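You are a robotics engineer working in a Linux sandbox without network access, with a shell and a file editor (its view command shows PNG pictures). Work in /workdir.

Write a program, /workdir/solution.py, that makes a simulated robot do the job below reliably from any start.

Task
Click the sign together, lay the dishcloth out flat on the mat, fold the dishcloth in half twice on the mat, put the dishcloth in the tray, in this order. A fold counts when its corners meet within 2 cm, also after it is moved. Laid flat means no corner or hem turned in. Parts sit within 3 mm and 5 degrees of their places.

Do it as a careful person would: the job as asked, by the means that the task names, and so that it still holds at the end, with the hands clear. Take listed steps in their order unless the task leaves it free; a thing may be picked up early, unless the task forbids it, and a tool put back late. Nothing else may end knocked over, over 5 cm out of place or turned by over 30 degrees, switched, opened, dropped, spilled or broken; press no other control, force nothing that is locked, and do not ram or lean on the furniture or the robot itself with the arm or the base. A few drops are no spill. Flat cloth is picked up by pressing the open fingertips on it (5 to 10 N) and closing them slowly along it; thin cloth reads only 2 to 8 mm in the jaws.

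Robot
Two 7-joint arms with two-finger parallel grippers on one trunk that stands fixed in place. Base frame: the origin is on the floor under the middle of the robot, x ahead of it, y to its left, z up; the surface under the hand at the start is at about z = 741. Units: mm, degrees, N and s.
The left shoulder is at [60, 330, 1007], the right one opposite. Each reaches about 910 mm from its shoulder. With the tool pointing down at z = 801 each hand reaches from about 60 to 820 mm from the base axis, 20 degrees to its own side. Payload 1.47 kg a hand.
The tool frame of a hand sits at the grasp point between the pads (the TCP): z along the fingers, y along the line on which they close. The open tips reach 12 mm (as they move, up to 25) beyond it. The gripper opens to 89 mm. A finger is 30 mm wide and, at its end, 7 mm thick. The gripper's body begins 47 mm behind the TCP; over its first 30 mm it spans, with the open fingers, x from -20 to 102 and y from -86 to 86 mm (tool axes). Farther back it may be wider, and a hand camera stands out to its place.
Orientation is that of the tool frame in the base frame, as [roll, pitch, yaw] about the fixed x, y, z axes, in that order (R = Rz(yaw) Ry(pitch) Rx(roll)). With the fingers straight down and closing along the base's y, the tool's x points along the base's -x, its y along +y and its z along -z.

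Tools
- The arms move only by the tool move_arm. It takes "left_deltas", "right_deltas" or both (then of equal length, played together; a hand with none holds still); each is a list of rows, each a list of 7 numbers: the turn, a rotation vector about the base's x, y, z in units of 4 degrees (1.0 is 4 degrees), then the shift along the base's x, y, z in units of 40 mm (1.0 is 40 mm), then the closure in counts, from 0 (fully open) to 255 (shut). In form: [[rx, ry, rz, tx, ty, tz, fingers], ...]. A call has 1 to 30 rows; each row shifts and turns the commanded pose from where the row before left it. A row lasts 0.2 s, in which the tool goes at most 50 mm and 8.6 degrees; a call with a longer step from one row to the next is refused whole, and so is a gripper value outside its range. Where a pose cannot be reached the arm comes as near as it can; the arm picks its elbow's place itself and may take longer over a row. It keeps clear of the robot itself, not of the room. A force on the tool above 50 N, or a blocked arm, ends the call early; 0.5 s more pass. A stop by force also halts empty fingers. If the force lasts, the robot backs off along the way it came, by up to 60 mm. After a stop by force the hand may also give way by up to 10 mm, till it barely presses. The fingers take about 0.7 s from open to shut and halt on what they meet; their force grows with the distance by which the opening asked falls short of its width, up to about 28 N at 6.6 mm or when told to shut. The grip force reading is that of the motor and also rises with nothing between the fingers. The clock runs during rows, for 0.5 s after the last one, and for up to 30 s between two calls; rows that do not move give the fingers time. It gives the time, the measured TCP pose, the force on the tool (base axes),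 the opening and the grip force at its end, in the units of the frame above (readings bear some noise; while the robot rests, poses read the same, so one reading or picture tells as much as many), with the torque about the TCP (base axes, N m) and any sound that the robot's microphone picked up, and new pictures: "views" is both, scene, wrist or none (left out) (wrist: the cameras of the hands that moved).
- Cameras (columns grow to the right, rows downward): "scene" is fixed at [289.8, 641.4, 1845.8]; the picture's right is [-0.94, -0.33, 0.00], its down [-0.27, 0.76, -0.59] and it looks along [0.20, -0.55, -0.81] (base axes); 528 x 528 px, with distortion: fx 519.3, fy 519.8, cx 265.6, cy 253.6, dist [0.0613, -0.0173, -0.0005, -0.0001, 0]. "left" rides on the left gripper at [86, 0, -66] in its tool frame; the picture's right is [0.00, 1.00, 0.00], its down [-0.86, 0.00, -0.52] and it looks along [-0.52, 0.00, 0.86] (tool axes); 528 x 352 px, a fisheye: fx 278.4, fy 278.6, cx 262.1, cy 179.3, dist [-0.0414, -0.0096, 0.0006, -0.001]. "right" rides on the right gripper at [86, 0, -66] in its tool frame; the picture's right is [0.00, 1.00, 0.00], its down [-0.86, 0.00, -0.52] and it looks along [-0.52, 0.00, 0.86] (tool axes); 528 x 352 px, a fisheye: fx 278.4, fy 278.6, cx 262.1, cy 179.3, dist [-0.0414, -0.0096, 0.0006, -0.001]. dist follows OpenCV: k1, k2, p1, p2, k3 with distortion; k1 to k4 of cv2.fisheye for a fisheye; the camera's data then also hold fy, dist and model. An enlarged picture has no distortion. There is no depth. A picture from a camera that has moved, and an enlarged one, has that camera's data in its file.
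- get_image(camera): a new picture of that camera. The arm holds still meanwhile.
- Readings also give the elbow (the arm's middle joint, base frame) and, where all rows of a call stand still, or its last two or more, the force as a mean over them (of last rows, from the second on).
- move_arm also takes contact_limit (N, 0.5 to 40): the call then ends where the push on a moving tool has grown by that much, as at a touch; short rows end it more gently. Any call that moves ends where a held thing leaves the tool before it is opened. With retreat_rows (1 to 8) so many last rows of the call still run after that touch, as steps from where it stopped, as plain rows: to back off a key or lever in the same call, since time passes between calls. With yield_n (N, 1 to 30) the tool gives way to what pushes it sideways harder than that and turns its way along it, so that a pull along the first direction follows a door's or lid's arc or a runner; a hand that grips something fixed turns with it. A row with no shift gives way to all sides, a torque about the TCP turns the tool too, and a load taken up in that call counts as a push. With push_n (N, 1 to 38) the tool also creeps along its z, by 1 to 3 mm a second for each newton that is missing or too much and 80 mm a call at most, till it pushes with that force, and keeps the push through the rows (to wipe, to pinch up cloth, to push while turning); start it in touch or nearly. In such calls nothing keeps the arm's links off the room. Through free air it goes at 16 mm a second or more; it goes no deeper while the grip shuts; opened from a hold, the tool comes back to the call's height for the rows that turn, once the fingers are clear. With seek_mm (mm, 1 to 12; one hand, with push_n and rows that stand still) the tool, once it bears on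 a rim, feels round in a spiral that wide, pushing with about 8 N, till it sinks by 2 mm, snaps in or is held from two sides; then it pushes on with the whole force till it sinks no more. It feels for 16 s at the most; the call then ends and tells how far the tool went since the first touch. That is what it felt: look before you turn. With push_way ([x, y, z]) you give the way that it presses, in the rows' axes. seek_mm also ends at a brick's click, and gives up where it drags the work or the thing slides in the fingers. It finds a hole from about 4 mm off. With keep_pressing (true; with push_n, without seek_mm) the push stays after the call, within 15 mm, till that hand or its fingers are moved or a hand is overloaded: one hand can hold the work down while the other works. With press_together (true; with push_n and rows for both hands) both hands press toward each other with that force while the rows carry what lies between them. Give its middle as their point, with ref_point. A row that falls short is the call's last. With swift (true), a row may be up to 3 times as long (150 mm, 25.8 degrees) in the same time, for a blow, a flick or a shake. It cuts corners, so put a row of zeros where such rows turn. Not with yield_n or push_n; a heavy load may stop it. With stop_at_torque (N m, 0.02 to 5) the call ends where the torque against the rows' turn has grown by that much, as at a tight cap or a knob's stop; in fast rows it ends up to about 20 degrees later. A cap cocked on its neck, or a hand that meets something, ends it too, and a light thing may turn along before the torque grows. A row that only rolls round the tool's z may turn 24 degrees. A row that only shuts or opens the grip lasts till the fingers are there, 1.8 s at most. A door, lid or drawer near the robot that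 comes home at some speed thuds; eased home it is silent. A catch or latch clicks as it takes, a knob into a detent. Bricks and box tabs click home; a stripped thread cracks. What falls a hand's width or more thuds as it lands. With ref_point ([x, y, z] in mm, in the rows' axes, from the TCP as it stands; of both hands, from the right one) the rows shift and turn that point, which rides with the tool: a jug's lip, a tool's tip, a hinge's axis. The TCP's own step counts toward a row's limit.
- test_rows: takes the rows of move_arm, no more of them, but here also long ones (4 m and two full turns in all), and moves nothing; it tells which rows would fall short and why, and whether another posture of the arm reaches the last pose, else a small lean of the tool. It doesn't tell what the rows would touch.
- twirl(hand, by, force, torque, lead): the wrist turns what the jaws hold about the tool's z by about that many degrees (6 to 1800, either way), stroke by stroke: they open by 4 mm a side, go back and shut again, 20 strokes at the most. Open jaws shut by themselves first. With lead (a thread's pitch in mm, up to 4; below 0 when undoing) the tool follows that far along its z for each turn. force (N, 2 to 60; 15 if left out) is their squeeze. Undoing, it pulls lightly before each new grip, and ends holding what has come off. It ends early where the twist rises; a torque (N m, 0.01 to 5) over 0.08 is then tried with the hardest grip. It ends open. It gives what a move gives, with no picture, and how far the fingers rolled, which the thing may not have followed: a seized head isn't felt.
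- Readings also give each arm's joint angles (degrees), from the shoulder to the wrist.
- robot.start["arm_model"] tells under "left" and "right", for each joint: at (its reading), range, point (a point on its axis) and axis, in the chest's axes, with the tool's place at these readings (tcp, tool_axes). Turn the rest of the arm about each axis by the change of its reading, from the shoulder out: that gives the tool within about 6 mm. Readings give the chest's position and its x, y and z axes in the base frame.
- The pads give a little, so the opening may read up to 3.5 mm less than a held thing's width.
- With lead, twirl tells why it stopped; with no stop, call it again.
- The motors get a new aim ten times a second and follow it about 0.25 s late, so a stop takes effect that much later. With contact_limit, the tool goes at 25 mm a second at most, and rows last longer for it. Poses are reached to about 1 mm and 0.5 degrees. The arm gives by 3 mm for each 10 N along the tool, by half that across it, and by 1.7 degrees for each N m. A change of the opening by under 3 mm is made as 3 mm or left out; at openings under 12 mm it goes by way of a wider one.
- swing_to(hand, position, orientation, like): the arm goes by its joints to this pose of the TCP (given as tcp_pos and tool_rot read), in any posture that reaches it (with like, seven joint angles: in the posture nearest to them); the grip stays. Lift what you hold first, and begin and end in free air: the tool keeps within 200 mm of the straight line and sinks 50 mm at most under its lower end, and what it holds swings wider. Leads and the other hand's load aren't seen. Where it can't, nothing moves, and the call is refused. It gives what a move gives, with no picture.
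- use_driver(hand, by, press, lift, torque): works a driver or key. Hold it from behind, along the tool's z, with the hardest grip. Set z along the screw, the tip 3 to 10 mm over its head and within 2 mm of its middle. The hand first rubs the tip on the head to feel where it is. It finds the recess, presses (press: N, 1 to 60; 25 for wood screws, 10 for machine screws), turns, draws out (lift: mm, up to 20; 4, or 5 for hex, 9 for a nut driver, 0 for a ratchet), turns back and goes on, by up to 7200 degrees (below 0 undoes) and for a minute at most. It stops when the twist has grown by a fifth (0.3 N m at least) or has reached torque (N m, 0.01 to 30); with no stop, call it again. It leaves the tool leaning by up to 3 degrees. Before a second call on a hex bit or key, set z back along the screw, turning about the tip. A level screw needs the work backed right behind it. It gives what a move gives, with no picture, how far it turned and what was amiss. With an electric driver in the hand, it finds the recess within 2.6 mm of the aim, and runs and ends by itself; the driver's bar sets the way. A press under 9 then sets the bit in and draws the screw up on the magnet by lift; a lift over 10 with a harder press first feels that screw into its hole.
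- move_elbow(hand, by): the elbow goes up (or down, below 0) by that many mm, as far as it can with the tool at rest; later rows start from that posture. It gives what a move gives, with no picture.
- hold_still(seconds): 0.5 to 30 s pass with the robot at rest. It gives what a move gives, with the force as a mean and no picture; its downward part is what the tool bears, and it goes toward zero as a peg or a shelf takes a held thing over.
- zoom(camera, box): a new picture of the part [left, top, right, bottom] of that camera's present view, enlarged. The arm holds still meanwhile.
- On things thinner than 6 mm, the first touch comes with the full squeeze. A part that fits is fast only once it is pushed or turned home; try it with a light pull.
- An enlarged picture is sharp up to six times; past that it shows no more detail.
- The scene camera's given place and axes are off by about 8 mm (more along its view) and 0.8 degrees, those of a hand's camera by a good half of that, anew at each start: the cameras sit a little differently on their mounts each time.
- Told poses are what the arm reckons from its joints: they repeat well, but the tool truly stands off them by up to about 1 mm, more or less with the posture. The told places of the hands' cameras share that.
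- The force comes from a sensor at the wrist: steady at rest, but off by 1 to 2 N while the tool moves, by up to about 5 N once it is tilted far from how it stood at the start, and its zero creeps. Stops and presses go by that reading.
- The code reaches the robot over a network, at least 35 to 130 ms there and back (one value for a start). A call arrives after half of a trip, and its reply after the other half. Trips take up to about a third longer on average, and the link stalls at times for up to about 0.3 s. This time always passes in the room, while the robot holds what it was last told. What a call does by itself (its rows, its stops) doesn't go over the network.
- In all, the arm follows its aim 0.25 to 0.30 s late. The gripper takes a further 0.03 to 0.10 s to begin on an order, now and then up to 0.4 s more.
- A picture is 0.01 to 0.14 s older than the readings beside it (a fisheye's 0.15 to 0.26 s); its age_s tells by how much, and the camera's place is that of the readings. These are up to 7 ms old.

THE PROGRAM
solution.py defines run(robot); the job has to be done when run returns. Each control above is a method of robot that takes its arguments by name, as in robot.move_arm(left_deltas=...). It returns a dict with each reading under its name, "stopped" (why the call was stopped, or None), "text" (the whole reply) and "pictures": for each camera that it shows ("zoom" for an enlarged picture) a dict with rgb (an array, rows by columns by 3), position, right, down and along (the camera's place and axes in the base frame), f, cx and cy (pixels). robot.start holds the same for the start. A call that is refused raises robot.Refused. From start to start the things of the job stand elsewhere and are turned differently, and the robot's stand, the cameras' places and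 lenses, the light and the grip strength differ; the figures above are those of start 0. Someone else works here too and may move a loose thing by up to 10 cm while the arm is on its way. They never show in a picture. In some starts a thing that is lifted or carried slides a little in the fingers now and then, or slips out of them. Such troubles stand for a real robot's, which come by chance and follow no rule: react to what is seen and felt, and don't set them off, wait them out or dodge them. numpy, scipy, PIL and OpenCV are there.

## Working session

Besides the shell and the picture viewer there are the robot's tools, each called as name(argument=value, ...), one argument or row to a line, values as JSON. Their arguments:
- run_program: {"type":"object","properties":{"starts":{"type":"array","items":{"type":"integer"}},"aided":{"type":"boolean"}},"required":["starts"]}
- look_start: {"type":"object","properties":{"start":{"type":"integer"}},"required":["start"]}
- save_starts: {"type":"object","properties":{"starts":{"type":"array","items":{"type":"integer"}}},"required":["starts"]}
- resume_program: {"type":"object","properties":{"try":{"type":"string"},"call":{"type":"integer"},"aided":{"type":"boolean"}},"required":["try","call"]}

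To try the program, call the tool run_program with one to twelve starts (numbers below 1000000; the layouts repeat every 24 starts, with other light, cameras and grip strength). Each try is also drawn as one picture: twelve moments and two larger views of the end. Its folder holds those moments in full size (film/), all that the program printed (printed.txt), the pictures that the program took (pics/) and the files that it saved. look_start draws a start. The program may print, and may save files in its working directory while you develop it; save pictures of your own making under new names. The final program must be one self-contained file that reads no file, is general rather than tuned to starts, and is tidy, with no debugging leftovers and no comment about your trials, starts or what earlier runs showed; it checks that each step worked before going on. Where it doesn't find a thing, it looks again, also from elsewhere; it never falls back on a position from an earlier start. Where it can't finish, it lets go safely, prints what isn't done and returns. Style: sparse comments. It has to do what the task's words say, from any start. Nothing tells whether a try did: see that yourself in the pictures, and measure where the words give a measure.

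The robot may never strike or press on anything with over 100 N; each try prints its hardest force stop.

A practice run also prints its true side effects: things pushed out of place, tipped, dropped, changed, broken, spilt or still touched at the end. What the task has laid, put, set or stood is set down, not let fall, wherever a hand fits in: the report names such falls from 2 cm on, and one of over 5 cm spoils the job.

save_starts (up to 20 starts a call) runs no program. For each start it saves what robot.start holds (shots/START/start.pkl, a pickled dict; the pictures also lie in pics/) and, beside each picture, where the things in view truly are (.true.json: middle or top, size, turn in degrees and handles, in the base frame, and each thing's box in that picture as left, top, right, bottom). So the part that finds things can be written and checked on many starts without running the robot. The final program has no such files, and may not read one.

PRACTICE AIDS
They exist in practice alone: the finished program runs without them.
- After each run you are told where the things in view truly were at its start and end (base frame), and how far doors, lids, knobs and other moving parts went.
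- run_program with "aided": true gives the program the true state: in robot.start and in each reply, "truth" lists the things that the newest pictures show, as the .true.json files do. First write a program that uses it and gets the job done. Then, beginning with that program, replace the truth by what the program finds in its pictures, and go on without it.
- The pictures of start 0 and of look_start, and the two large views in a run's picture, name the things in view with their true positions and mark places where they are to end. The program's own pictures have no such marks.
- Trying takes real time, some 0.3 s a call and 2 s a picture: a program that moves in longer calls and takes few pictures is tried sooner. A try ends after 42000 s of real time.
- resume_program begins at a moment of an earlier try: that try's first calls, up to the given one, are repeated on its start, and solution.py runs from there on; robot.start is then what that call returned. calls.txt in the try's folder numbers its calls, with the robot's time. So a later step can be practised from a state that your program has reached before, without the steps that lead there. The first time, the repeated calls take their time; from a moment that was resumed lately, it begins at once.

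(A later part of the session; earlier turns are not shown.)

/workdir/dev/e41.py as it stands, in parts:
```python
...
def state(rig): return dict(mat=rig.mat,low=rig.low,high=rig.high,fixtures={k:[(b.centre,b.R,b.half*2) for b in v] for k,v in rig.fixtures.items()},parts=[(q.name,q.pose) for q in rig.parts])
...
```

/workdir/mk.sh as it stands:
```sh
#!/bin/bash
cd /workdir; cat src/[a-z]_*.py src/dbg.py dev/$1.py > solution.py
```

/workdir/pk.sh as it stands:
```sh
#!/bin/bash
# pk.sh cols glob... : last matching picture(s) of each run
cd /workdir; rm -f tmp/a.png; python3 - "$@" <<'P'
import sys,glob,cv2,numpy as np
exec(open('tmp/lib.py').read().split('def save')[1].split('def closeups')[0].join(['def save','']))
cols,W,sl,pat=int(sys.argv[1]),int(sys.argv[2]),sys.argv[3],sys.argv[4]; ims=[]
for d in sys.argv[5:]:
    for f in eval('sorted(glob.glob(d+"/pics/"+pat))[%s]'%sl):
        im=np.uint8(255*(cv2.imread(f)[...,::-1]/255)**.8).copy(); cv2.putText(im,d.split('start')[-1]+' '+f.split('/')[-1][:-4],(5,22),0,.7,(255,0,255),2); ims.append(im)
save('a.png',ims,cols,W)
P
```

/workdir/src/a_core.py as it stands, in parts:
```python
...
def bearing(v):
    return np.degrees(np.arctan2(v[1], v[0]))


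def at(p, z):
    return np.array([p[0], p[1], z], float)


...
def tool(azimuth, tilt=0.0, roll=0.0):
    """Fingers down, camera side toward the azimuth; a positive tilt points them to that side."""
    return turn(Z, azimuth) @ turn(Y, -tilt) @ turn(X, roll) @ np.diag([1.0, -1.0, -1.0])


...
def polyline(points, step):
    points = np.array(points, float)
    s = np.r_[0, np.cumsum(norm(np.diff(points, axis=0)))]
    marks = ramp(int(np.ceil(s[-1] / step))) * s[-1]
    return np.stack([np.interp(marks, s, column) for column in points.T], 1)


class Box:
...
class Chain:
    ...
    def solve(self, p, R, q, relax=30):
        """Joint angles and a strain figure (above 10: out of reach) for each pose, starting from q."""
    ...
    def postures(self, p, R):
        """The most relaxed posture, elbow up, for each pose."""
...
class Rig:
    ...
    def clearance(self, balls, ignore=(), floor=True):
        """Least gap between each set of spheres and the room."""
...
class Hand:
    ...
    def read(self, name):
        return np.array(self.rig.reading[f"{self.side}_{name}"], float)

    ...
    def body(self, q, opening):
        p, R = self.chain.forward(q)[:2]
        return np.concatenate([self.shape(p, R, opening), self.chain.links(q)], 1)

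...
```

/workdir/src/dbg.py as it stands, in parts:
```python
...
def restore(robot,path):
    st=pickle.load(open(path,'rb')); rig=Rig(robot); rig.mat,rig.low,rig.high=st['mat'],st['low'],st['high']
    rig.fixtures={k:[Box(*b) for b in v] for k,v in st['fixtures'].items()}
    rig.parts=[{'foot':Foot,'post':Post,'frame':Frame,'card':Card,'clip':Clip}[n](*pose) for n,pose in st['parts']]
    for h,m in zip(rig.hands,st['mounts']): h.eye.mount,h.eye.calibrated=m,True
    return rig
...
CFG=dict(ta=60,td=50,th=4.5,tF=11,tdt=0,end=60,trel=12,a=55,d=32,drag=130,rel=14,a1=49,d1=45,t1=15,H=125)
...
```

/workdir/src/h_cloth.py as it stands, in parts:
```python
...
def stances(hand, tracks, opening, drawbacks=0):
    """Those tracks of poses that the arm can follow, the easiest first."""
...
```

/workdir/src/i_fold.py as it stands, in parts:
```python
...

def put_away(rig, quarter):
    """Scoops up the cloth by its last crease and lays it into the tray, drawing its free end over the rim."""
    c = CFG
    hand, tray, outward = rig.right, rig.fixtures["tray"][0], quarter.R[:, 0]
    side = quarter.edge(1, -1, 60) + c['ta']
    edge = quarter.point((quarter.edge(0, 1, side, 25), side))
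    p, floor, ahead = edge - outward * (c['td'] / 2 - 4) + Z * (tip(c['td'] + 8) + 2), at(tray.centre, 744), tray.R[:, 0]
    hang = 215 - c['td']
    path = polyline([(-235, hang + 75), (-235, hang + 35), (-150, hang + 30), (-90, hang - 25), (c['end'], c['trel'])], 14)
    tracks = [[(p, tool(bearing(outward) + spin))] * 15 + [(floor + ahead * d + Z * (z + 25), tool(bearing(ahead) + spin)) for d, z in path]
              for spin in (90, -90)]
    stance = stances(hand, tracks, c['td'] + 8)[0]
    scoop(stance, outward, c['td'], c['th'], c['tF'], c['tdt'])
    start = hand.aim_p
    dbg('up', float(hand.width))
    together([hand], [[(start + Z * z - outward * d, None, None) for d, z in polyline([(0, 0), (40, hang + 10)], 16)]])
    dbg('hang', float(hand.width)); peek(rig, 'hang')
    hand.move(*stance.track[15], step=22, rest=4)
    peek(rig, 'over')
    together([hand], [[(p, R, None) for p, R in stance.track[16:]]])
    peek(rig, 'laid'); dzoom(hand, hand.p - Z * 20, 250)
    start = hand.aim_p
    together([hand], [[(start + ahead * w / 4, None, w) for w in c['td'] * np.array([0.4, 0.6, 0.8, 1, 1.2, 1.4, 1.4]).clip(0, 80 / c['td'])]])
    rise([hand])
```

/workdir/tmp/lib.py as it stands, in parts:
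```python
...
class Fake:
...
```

```bash
cd /workdir && cat > tmp/tput.py <<'E'
exec(open('/workdir/tmp/lib.py').read())
rig=restore(Fake(0),'runs/066_start28/state.pkl')
print(rig.mat,[(k,[(b.centre,b.half,bearing(b.R[:,0])) for b in v]) for k,v in rig.fixtures.items()])
E
python3 tmp/tput.py; tail -20 runs/066_start28/log.txt; python3 - <<'E'
import json,glob
for n in range(24):
    fs=glob.glob(f'/workdir/shots/{n}/pics/*scene.true.json')
    T=json.load(open(fs[0]))
    T=T if isinstance(T,list) else T.get('things',T)
    d={t['name']:t for t in T}
    m=d['mat']['top']; t=d['show tray']; c=d['dishcloth']
    print(n,'mat',m[:2],d['mat'].get('yaw'),'tray',t['top'],t['yaw'],'cloth',[ [round(v) for v in k] for k in c['own_corners']])
print(d['show tray']); print(d['dishcloth']); print(d['mat'])
E
```

```text
(array([ 440., -148.,  741.]), np.float64(0.0)) [('leaflet', [(array([901.91,  25.04, 873.  ]), array([  6., 212., 142.]), np.float64(-1.9999999999999996)), (array([809.97,  28.26, 873.  ]), array([  6., 212., 142.]), np.float64(-1.9999999999999996))]), ('carton', [(array([ 881.58, -629.76,  798.  ]), array([100.  , 118.86,  58.  ]), np.float64(8.74616241455078))]), ('tray', [(array([ 490., -582.,  772.]), array([206., 140.,  32.]), np.float64(-2.0))]), ('block', [(array([638.91,  77.37, 750.  ]), array([38., 14., 10.]), np.float64(88.19903541886612))]), ('sign', [(array([664.89, -50.31, 825.  ]), array([48., 11., 85.]), np.float64(89.71166408250336))])]
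#81  rec m6 card True [0.86 0.86 0.86] [642.  77. 778.]
#85  rec m9 clip True [1. 1. 1.] [706. 147. 755.]
#90  rec m12 frame True [0.94 0.94 0.94] [ 619. -209.  768.]
#94  rec m20 post True [0.56 0.79 0.79 0.71 0.62 0.99 0.99 0.58] [ 742. -320.  748.]
#98  rec m28 post True [0.45 0.65 1.   1.   0.8  0.75 0.75 0.49] [ 658. -328.  749.]
#107 open match 0.84 area 0.86 yaw -18.5 true [[-191,620,0],[-217,352,-70],[107,225,1],[191,493,0]] err [[-7,2],[57,4],[3,2],[2,0]]
#107 slide [(8.1, '[166,-99,28]'), (9.1, '[-35,-105,24]')]
#127 open match 0.88 area 0.93 yaw 87.5 true [[-158,-198,1],[124,-194,1],[137,184,1],[-140,202,1]] err [[3,1],[-2,2],[-4,-5],[-1,2]]
#127 square (1, 0) [[-4,-15],[11,0],[0,2],[-1,-20]]
#148 open match 0.92 area 0.96 yaw 90.5 true [[-140,-203,1],[139,-196,1],[136,196,1],[-143,200,1]] err [[2,2],[-2,3],[-3,-1],[0,2]]
#148 FLAT
#156 pinch [2.6, 2.6]
#171 strip match 0.91 area 0.97 yaw 90.0 true [[11,-202,2],[13,-196,3],[9,200,3],[10,201,1]] err [[-5,4],[-3,10],[-4,0],[-3,1]]
#178 lever 3.0 roll 2.44 [398.8  42.1 766.1]
#179 scoop 7.7
#183 dragged [[22,-65,2],[25,-59,3],[11,306,50],[9,312,45]] 
#185 turned [[22,-58,2],[24,-52,3],[26,-12,23],[25,-8,20]] spread 53
#196 quarter match 0.98 area 1.05 yaw 90.0 true [[22,-58,2],[24,-52,3],[26,-66,6],[28,-57,12]] err [[-11,9],[-9,15],[-7,1],[-5,10]]
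#197 done [[22,-58,2],[24,-52,3],[26,-66,6],[28,-57,12]] spread 14
#198 end
0 mat [490.0, -100.0] -90.0 tray [545.0, -543.0, 744.0] -80.0 cloth [[316, 462, 741], [273, 199, 674], [592, 52, 742], [691, 315, 741]]
1 mat [490.0, 0.0] -90.0 tray [533.0, -393.0, 744.0] -91.0 cloth [[274, 496, 736], [271, 214, 738], [672, 205, 741], [676, 479, 741]]
2 mat [490.0, -100.0] -90.0 tray [610.0, -449.0, 744.0] -94.0 cloth [[273, 397, 711], [276, 119, 690], [634, 90, 742], [655, 361, 741]]
3 mat [440.0, -150.0] -90.0 tray [544.0, -545.0, 744.0] -101.0 cloth [[218, 345, 702], [217, 64, 725], [614, 88, 741], [593, 368, 741]]
4 mat [440.0, -150.0] -90.0 tray [490.0, -585.0, 744.0] -92.0 cloth [[249, 472, 741], [223, 204, 671], [547, 77, 742], [631, 345, 741]]
5 mat [440.0, -50.0] -90.0 tray [524.0, -487.0, 744.0] -81.0 cloth [[221, 406, 675], [227, 132, 738], [622, 213, 741], [561, 488, 741]]
6 mat [440.0, 50.0] -90.0 tray [475.0, -394.0, 744.0] -90.0 cloth [[241, 553, 741], [213, 275, 709], [593, 205, 742], [638, 483, 741]]
7 mat [390.0, -50.0] -90.0 tray [499.0, -434.0, 744.0] -95.0 cloth [[212, 542, 741], [173, 276, 679], [502, 141, 742], [592, 407, 741]]
8 mat [440.0, 0.0] -90.0 tray [522.0, -421.0, 744.0] -87.0 cloth [[273, 526, 741], [222, 265, 677], [545, 121, 742], [633, 347, 741]]
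9 mat [440.0, -150.0] -90.0 tray [560.0, -562.0, 744.0] -90.0 cloth [[259, 416, 741], [270, 134, 741], [672, 145, 741], [661, 426, 741]]
10 mat [490.0, -50.0] -90.0 tray [592.0, -472.0, 744.0] -91.0 cloth [[267, 431, 698], [274, 153, 736], [673, 198, 741], [637, 477, 741]]
11 mat [440.0, 50.0] -90.0 tray [565.0, -367.0, 744.0] -94.0 cloth [[233, 651, 740], [225, 379, 673], [556, 277, 742], [623, 550, 741]]
12 mat [440.0, -50.0] -90.0 tray [509.0, -455.0, 744.0] -94.0 cloth [[229, 465, 707], [228, 188, 672], [565, 133, 742], [595, 389, 745]]
13 mat [390.0, -50.0] -90.0 tray [501.0, -437.0, 744.0] -84.0 cloth [[222, 549, 741], [165, 282, 697], [521, 160, 742], [585, 426, 751]]
14 mat [540.0, -50.0] -90.0 tray [629.0, -493.0, 744.0] -84.0 cloth [[378, 523, 741], [322, 264, 675], [637, 106, 742], [742, 358, 741]]
15 mat [440.0, 0.0] -90.0 tray [496.0, -449.0, 744.0] -103.0 cloth [[234, 454, 741], [347, 196, 742], [717, 353, 741], [604, 610, 741]]
16 mat [490.0, -100.0] -90.0 tray [609.0, -524.0, 744.0] -99.0 cloth [[279, 408, 740], [264, 128, 729], [661, 114, 754], [680, 375, 741]]
17 mat [440.0, 0.0] -90.0 tray [495.0, -425.0, 744.0] -99.0 cloth [[231, 485, 689], [228, 206, 674], [569, 178, 742], [584, 459, 741]]
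18 mat [490.0, 50.0] -90.0 tray [561.0, -386.0, 744.0] -88.0 cloth [[269, 574, 696], [268, 294, 726], [664, 328, 741], [637, 608, 741]]
19 mat [490.0, 50.0] -90.0 tray [551.0, -321.0, 744.0] -99.0 cloth [[259, 562, 708], [298, 286, 741], [694, 361, 741], [638, 637, 741]]
20 mat [440.0, -50.0] -90.0 tray [522.0, -482.0, 744.0] -93.0 cloth [[216, 466, 708], [216, 185, 727], [615, 202, 741], [599, 483, 741]]
21 mat [440.0, -50.0] -90.0 tray [554.0, -489.0, 744.0] -91.0 cloth [[208, 456, 683], [266, 192, 741], [646, 324, 741], [550, 588, 741]]
22 mat [440.0, 0.0] -90.0 tray [540.0, -423.0, 744.0] -98.0 cloth [[227, 515, 731], [223, 237, 686], [576, 168, 742], [620, 446, 741]]
23 mat [490.0, -50.0] -90.0 tray [537.0, -486.0, 744.0] -103.0 cloth [[267, 393, 703], [269, 112, 731], [666, 141, 741], [634, 399, 772]]
{'name': 'show tray', 'top': [537.0, -486.0, 744.0], 'size': [177.0, 264.0], 'yaw': -103.0}
{'name': 'dishcloth', 'centre': [460.0, 263.0, 740.0], 'corners': [[666.0, 141.0, 741.0], [642.0, 396.0, 757.0], [267.0, 393.0, 703.0], [269.0, 112.0, 731.0]], 'top_z': 772.0, 'own_corners': [[267.0, 393.0, 703.0], [269.0, 112.0, 731.0], [666.0, 141.0, 741.0], [634.0, 399.0, 772.0]], 'lies_open': 1.0, 'box': [159, 301, 354, 463]}
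{'name': 'mat', 'top': [490.0, -50.0, 741.0], 'size': [460.0, 330.0], 'yaw': -90.0}
```

```bash
cd /workdir && ls runs/066_start28 runs/066_start28/film runs/066_start28/pics | head -80; cat tmp/../start0/pics/000_scene.json | head -30
```

```text
runs/066_start28:
calls.txt
film
film.png
log.txt
m000.jpg
m001.jpg
m002.jpg
m003.jpg
m004.jpg
m005.jpg
m006.jpg
m007.jpg
m008.jpg
m009.jpg
m010.jpg
m011.jpg
m012.jpg
m013.jpg
m014.jpg
m015.jpg
m016.jpg
m017.jpg
m018.jpg
m019.jpg
m020.jpg
m021.jpg
m022.jpg
m023.jpg
m024.jpg
m025.jpg
m026.jpg
m027.jpg
pics
printed.txt
solution.py
state.pkl

runs/066_start28/film:
00_0s.png
01_25s.png
02_52s.png
03_75s.png
04_98s.png
05_116s.png
06_155s.png
07_187s.png
08_237s.png
09_298s.png
10_338s.png
11_367s.png

runs/066_start28/pics:
000_left.json
000_left.png
000_right.json
000_right.png
000_scene.json
000_scene.png
005_left.json
005_left.png
009_left.json
009_left.png
012_left.json
012_left.png
019_right.json
019_right.png
022_right.json
022_right.png
026_right.json
026_right.png
030_right.json
030_right.png
031_zoom.json
031_zoom.png
036_zoom.json
036_zoom.png
040_zoom.json
040_zoom.png
046_zoom.json
{"position": [289.8, 641.4, 1845.8], "right": [-0.9426, -0.3339, 0.0], "down": [-0.2702, 0.7628, -0.5875], "along": [0.1962, -0.5538, -0.8092], "f": 519.3, "cx": 265.6, "cy": 253.6, "fy": 519.8, "dist": [0.0613, -0.0173, -0.0005, -0.0001, 0], "model": "radial", "age_s": 0.043}
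```

View /workdir/start0/pics/000_scene.png

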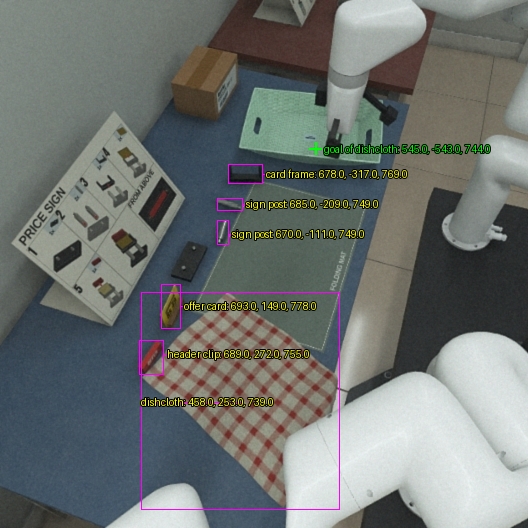

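```bash
cd /workdir && cat > tmp/tput.py <<'E'
exec(open('/workdir/tmp/lib.py').read())
rig=restore(Fake(0),'runs/066_start28/state.pkl')
hand=rig.right; tray=rig.fixtures['tray'][0]; outward=Y; c=CFG
p=rig.mat[0]+(-136+60,36-20,22); floor=at(tray.centre,744); ahead=tray.R[:,0]
hang=215-c['td']
path = polyline([(-235, hang + 75), (-235, hang + 35), (-150, hang + 30), (-90, hang - 25), (c['end'], c['trel'])], 14)
for spin in (90,-90):
    tr=[(p, tool(bearing(outward) + spin))] * 15 + [(floor + ahead * d + Z * (z + 25), tool(bearing(ahead) + spin)) for d, z in path]
    q,s=hand.chain.postures(p+Z*60,tr[0][1]); print(spin,q,s)
    for i in np.linspace(0,len(tr)-1,7).astype(int):
        q,s=hand.chain.solve(tr[i][0][None],tr[i][1][None],q,relax=6); print(tr[i][0].round(),q.round(),s.round(1),rig.clearance(hand.body(q,58),floor=False).round())
E
python3 tmp/tput.py; rm -f tmp/a.png; ./pk.sh 2 1400 "0:4" "*_right.png" runs/066_start28
```

```text
90 [[  33.97   -5.43   -0.89  149.9    -0.14   35.54 -146.81]] [0.75]
[ 364. -132.  763.] [[  32.    5.    1.  151.   -0.   23. -147.]] [0.7] [183.]
[ 364. -132.  763.] [[  32.    5.    1.  151.   -0.   23. -147.]] [0.7] [183.]
[ 364. -132.  763.] [[  32.    5.    1.  151.   -0.   23. -147.]] [0.7] [183.]
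[ 312. -576.  966.] [[ -37.  -23.   -7.  139.   -3.   63. -130.]] [0.6] [140.]
[ 391. -579.  917.] [[ -36.   -7.   -1.  133.   -0.   54. -125.]] [0.5] [91.]
[ 465. -581.  853.] [[ -33.   10.    1.  125.   -0.   45. -120.]] [0.5] [27.]
[ 550. -584.  781.] [[ -30.   30.    2.  109.   -2.   41. -114.]] [0.5] [-33.]
-90 [[ 32.89  -5.44   0.2  149.9    0.04  35.54  33.05]] [0.04]
[ 364. -132.  763.] [[ 33.   5.  -0. 151.   0.  23.  33.]] [0.] [131.]
[ 364. -132.  763.] [[ 33.   5.  -0. 151.   0.  23.  33.]] [0.] [131.]
[ 364. -132.  763.] [[ 33.   5.  -0. 151.   0.  23.  33.]] [0.] [131.]
[ 312. -576.  966.] [[-41. -23.  -3. 139.  -1.  63.  49.]] [0.1] [140.]
[ 391. -579.  917.] [[-37.  -7.   0. 133.   0.  54.  55.]] [0.1] [91.]
[ 465. -581.  853.] [[-31.  10.  -0. 125.   0.  45.  60.]] [0.1] [27.]
[ 550. -584.  781.] [[-26.  30.  -1. 109.   1.  41.  64.]] [0.1] [-33.]
```

View /workdir/tmp/a.png

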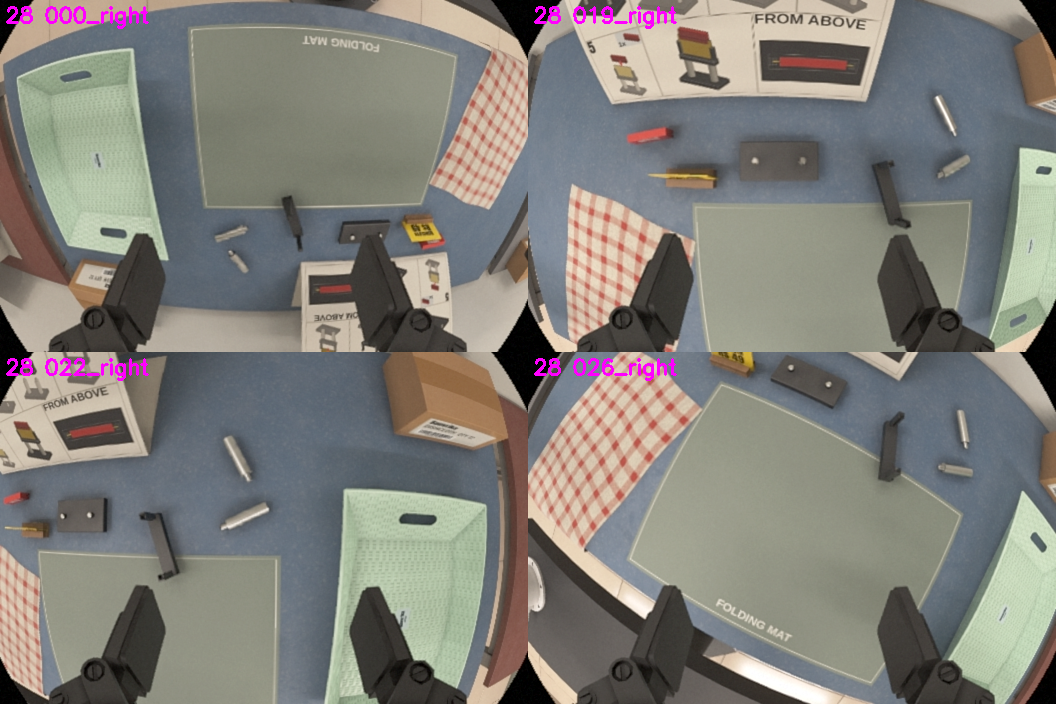

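```bash
cd /workdir && python3 - <<'E'
import re
s=open('src/i_fold.py').read()
s=s.replace('''    stance = stances(hand, tracks, c['td'] + 8)[0]
''','''    rig.fixtures["tray"] = walls(tray)
    stance = stances(hand, tracks, c['td'] + 8)[0]
    rig.fixtures["tray"] = [tray]
''')
s=s.replace('''def put_away(rig''','''def walls(tray):
    return [Box(tray.centre + tray.R[:, axis] * sign * (tray.half[axis] - 15), tray.R,
                np.where(np.arange(3) == axis, 30, 2 * tray.half)) for axis in (0, 1) for sign in (1, -1)]


def put_away(rig''')
open('src/i_fold.py','w').write(s)
E
./mk.sh e45; cat > dev/cfgs.txt <<'E'
run='066_start28',td=50
run='066_start28',td=64
run='066_start28',td=40,tdt=2.5
E
```

```text
(no output)
```

resume_program(
  try="066_start28",
  call=197,
  aided=true,
)

```text
start 28: the program ran to its end; ended at 428 s after 35 calls; force stops 0; side effects: none; picture: runs/070_start28/film.png
truly, at the start (base frame, mm): card frame middle [619.0, -209.0, 769.0], turned 18.0 degrees; offer card middle [644.0, 78.0, 778.0], turned -92.0 degrees; header clip middle [706.0, 148.0, 755.0], turned 96.0 degrees; sign post middle [659.0, -328.0, 749.0], turned 115.0 degrees; sign post middle [742.0, -320.0, 749.0], turned -153.0 degrees; dishcloth middle [402.0, 270.0, 739.0], its own corners [[249.0, 472.0, 741.0], [223.0, 204.0, 671.0], [547.0, 77.0, 742.0], [631.0, 345.0, 741.0]], 100% lying open; mat top [440.0, -150.0, 741.0], turned -90.0 degrees; show tray top [490.0, -585.0, 744.0], turned -92.0 degrees; card block middle [642.0, 78.0, 750.0], turned -92.0 degrees; sign foot middle [665.0, -50.0, 752.0], turned -90.0 degrees
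truly, at the end (base frame, mm): card frame middle [620.0, -209.0, 769.0], turned 18.0 degrees; offer card middle [644.0, 78.0, 778.0], turned -92.0 degrees; header clip middle [706.0, 148.0, 755.0], turned 96.0 degrees; sign post middle [659.0, -328.0, 749.0], turned 115.0 degrees; sign post middle [742.0, -320.0, 749.0], turned -153.0 degrees; dishcloth middle [493.0, -567.0, 752.0], its own corners [[390.0, -624.0, 746.0], [393.0, -606.0, 747.0], [377.0, -607.0, 746.0], [402.0, -622.0, 754.0]], 26% lying open; mat top [440.0, -150.0, 741.0], turned -90.0 degrees; show tray top [490.0, -585.0, 744.0], turned -92.0 degrees; tray middle [490.0, -585.0, 771.0], turned -92.0 degrees
CFG run='066_start28',td=50
#13 start [[22,-58,2],[24,-52,3],[26,-66,6],[28,-57,12]] spread 14
#19 scoop 13.4
#21 up 12.8
#22 hang 12.8
#23 hang [[18,61,23],[14,56,37],[-5,41,25],[8,35,50]] spread 39
#25 over [[-147,-485,56],[-186,-462,56],[-202,-454,42],[-207,-469,77]] spread 66
#27 laid [[-53,-475,5],[-48,-458,6],[-64,-458,5],[-38,-474,13]] spread 32
#35 done [[-50,-476,5],[-47,-458,6],[-63,-459,5],[-38,-474,13]] spread 30
```

```bash
cd /workdir && ls runs/070_start28/pics runs/070_start28/film; cat runs/070_start28/log.txt; rm -f tmp/a.png; python3 - <<'E'
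import cv2,glob,numpy as np
fs=sorted(glob.glob('/workdir/runs/070_start28/pics/*_scene.png'))[-5:]+sorted(glob.glob('/workdir/runs/070_start28/pics/*_zoom.png'))[-2:]
print(fs)
ims=[cv2.resize(cv2.imread(f),(528,528)) for f in fs[1:]]
cv2.imwrite('/workdir/tmp/a.png',np.vstack([np.hstack(ims[:3]),np.hstack(ims[3:6])]))
E
```

```text
runs/070_start28/film:
00_363s.png
01_364s.png
02_364s.png
03_383s.png
04_386s.png
05_405s.png
06_405s.png
07_411s.png
08_417s.png
09_427s.png
10_427s.png
11_428s.png

runs/070_start28/pics:
235_scene.json
235_scene.png
236_left.json
236_left.png
237_right.json
237_right.png
242_left.json
242_left.png
248_right.json
248_right.png
249_scene.json
249_scene.png
259_scene.json
259_scene.png
261_scene.json
261_scene.png
263_scene.json
263_scene.png
264_zoom.json
264_zoom.png
270_zoom.json
270_zoom.png
271_scene.json
271_scene.png
#13 start [[22,-58,2],[24,-52,3],[26,-66,6],[28,-57,12]] spread 14
#18 lever 4.1 roll 3.97 [410.3 -30.2 763.4]
#19 scoop 13.4
#21 up 12.8
#22 hang 12.8
#23 hang [[18,61,23],[14,56,37],[-5,41,25],[8,35,50]] spread 39
#25 over [[-147,-485,56],[-186,-462,56],[-202,-454,42],[-207,-469,77]] spread 66
#27 laid [[-53,-475,5],[-48,-458,6],[-64,-458,5],[-38,-474,13]] spread 32
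#35 done [[-50,-476,5],[-47,-458,6],[-63,-459,5],[-38,-474,13]] spread 30
['/workdir/runs/070_start28/pics/249_scene.png', '/workdir/runs/070_start28/pics/259_scene.png', '/workdir/runs/070_start28/pics/261_scene.png', '/workdir/runs/070_start28/pics/263_scene.png', '/workdir/runs/070_start28/pics/271_scene.png', '/workdir/runs/070_start28/pics/264_zoom.png', '/workdir/runs/070_start28/pics/270_zoom.png']
```

View /workdir/tmp/a.png

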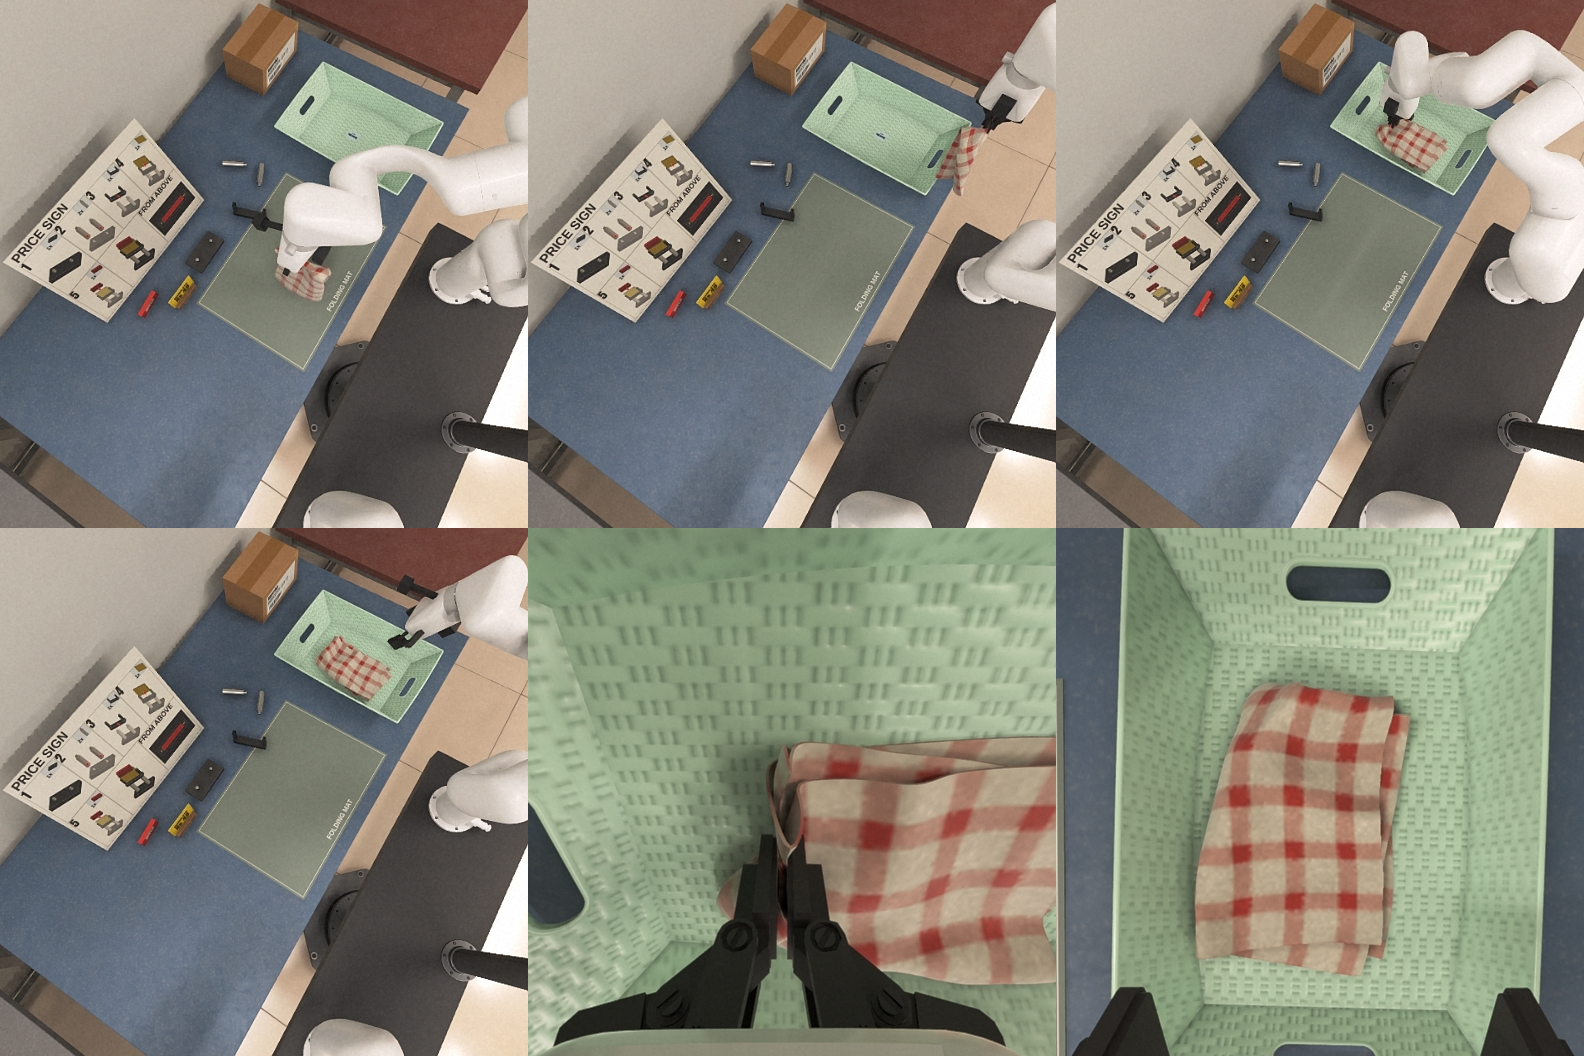

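```bash
cd /workdir && ls dev runs | tr '\n' ' '; echo; grep -H "CFG" runs/*/printed.txt | cut -c1-200 | head -80
```

```text
dev: base.py cfgs.txt e1.py e10.py e11.py e12.py e13.py e14.py e15.py e16.py e17.py e18.py e19.py e2.py e20.py e21.py e22.py e23.py e24.py e25.py e26.py e27.py e28.py e29.py e3.py e30.py e31.py e32.py e33.py e34.py e35.py e36.py e37.py e38.py e39.py e4.py e40.py e41.py e42.py e43.py e44.py e45.py e5.py e6.py e7.py e8.py e9.py patch1.py  runs: 003_start3 004_start3 005_start3 006_start0 006_start12 007_start12 007_start19 007_start20 007_start7 008_start12 009_start12 010_start12 011_start12 012_start12 013_start12 014_start12 015_start12 016_start12 017_start12 018_start12 019_start12 020_start12 021_start12 022_start12 023_start12 024_start12 025_start12 026_start12 027_start12 028_start12 029_start12 030_start12 031_start12 032_start12 033_start12 034_start12 035_start12 036_start12 037_start12 038_start12 039_start7 040_start7 041_start7 042_start7 043_start7 044_start24 044_start25 044_start26 044_start27 044_start28 044_start29 044_start30 044_start31 044_start32 044_start33 044_start34 044_start35 045_start36 045_start37 045_start38 045_start39 045_start40 045_start41 045_start42 045_start43 045_start44 045_start45 045_start46 045_start47 046_start48 046_start51 046_start53 046_start55 046_start58 046_start61 046_start65 046_start68 047_start103 047_start127 047_start151 047_start79 048_start79 049_start79 050_start79 051_start79 052_start79 053_start79 054_start103 055_start103 056_start103 057_start103 058_start103 059_start25 059_start26 059_start37 059_start38 060_start25 060_start26 060_start28 060_start30 060_start32 060_start33 060_start35 060_start48 060_start51 060_start53 060_start55 060_start58 061_start30 061_start36 061_start38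 061_start39 061_start40 061_start42 061_start43 061_start45 061_start46 061_start61 061_start65 061_start68 062_start48 062_start49 062_start52 062_start54 062_start56 062_start57 063_start48 063_start49 063_start54 063_start57 064_start28 064_start33 064_start35 064_start45 065_start28 065_start33 065_start35 065_start39 065_start42 065_start45 066_start28 066_start33 066_start35 066_start42 067_start28 068_start28 069_start28 070_start28 
runs/019_start12/printed.txt:CFG w=80,F=6,n=16
runs/020_start12/printed.txt:CFG w=66,F=9,n=20
runs/021_start12/printed.txt:CFG seq=[(50,7,8),(50,7,8)]
runs/022_start12/printed.txt:CFG seq=[(55,13,16)],a=35
runs/023_start12/printed.txt:CFG p=(50,7,8),lift=[(0,40),(20,80),(40,120)]
runs/024_start12/printed.txt:CFG w=55,F=7,a=62
runs/025_start12/printed.txt:CFG d=36,F=8,a=65,t0=4,t1=-45,H=130,rel=10
runs/026_start12/printed.txt:CFG d=42,F=9,a=55,t0=1,t1=-45,H=130,rel=10
runs/027_start12/printed.txt:CFG e=55,lift=[(10,40),(10,75)]
runs/028_start12/printed.txt:CFG e=65,d=24,r=0,lift=(-5,65,25),go=1,w=55,a=80,dep=22,up=15,a1=62,dep1=22,rel=10,t1=0,H=130
runs/030_start12/printed.txt:CFG e=65,d=24,lift=(0,-20,62,12,-25),go=1,w=60,tw=0,t0=45,a=65,dep=24,z=6,up=15,a1=62,dep1=22,rel=10,t1=0,H=130
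runs/031_start12/printed.txt:CFG e=65,d=24,lift=(0,-22,68,14,35),go=1,w=60,tw=-20,t0=45,a=58,dep=26,z=12,up=15,a1=62,dep1=22,rel=10,t1=0,H=130
runs/032_start12/printed.txt:CFG d=44,a=55,t0=2.7,F=11,lev=5,k=1,dt=2.5
runs/033_start12/printed.txt:CFG Lh=356,y0=130,k=1.1,a=55,d=44,rel=9
runs/034_start12/printed.txt:CFG d=28,rel=12,t1=15,H=125
runs/035_start12/printed.txt:CFG a=55,d=32,d1=36,rel=14,t1=15,H=125
runs/036_start12/printed.txt:CFG y=-54,d=36,th=4,F=10,dt=0,Lh=180,end=70,rel=12
runs/037_start12/printed.txt:CFG a=55,a1=48,d=32,d1=45,rel=14,t1=15,H=125
runs/038_start12/printed.txt:CFG a=50,d=38,th=4.5,F=11,dt=2,Lh=180,end=70,rel=12
runs/067_start28/printed.txt:CFG run='066_start28',td=50
runs/068_start28/printed.txt:CFG run='066_start28',td=64,ta=50
runs/069_start28/printed.txt:CFG run='066_start28',td=40,ta=45
runs/070_start28/printed.txt:CFG run='066_start28',td=50
```

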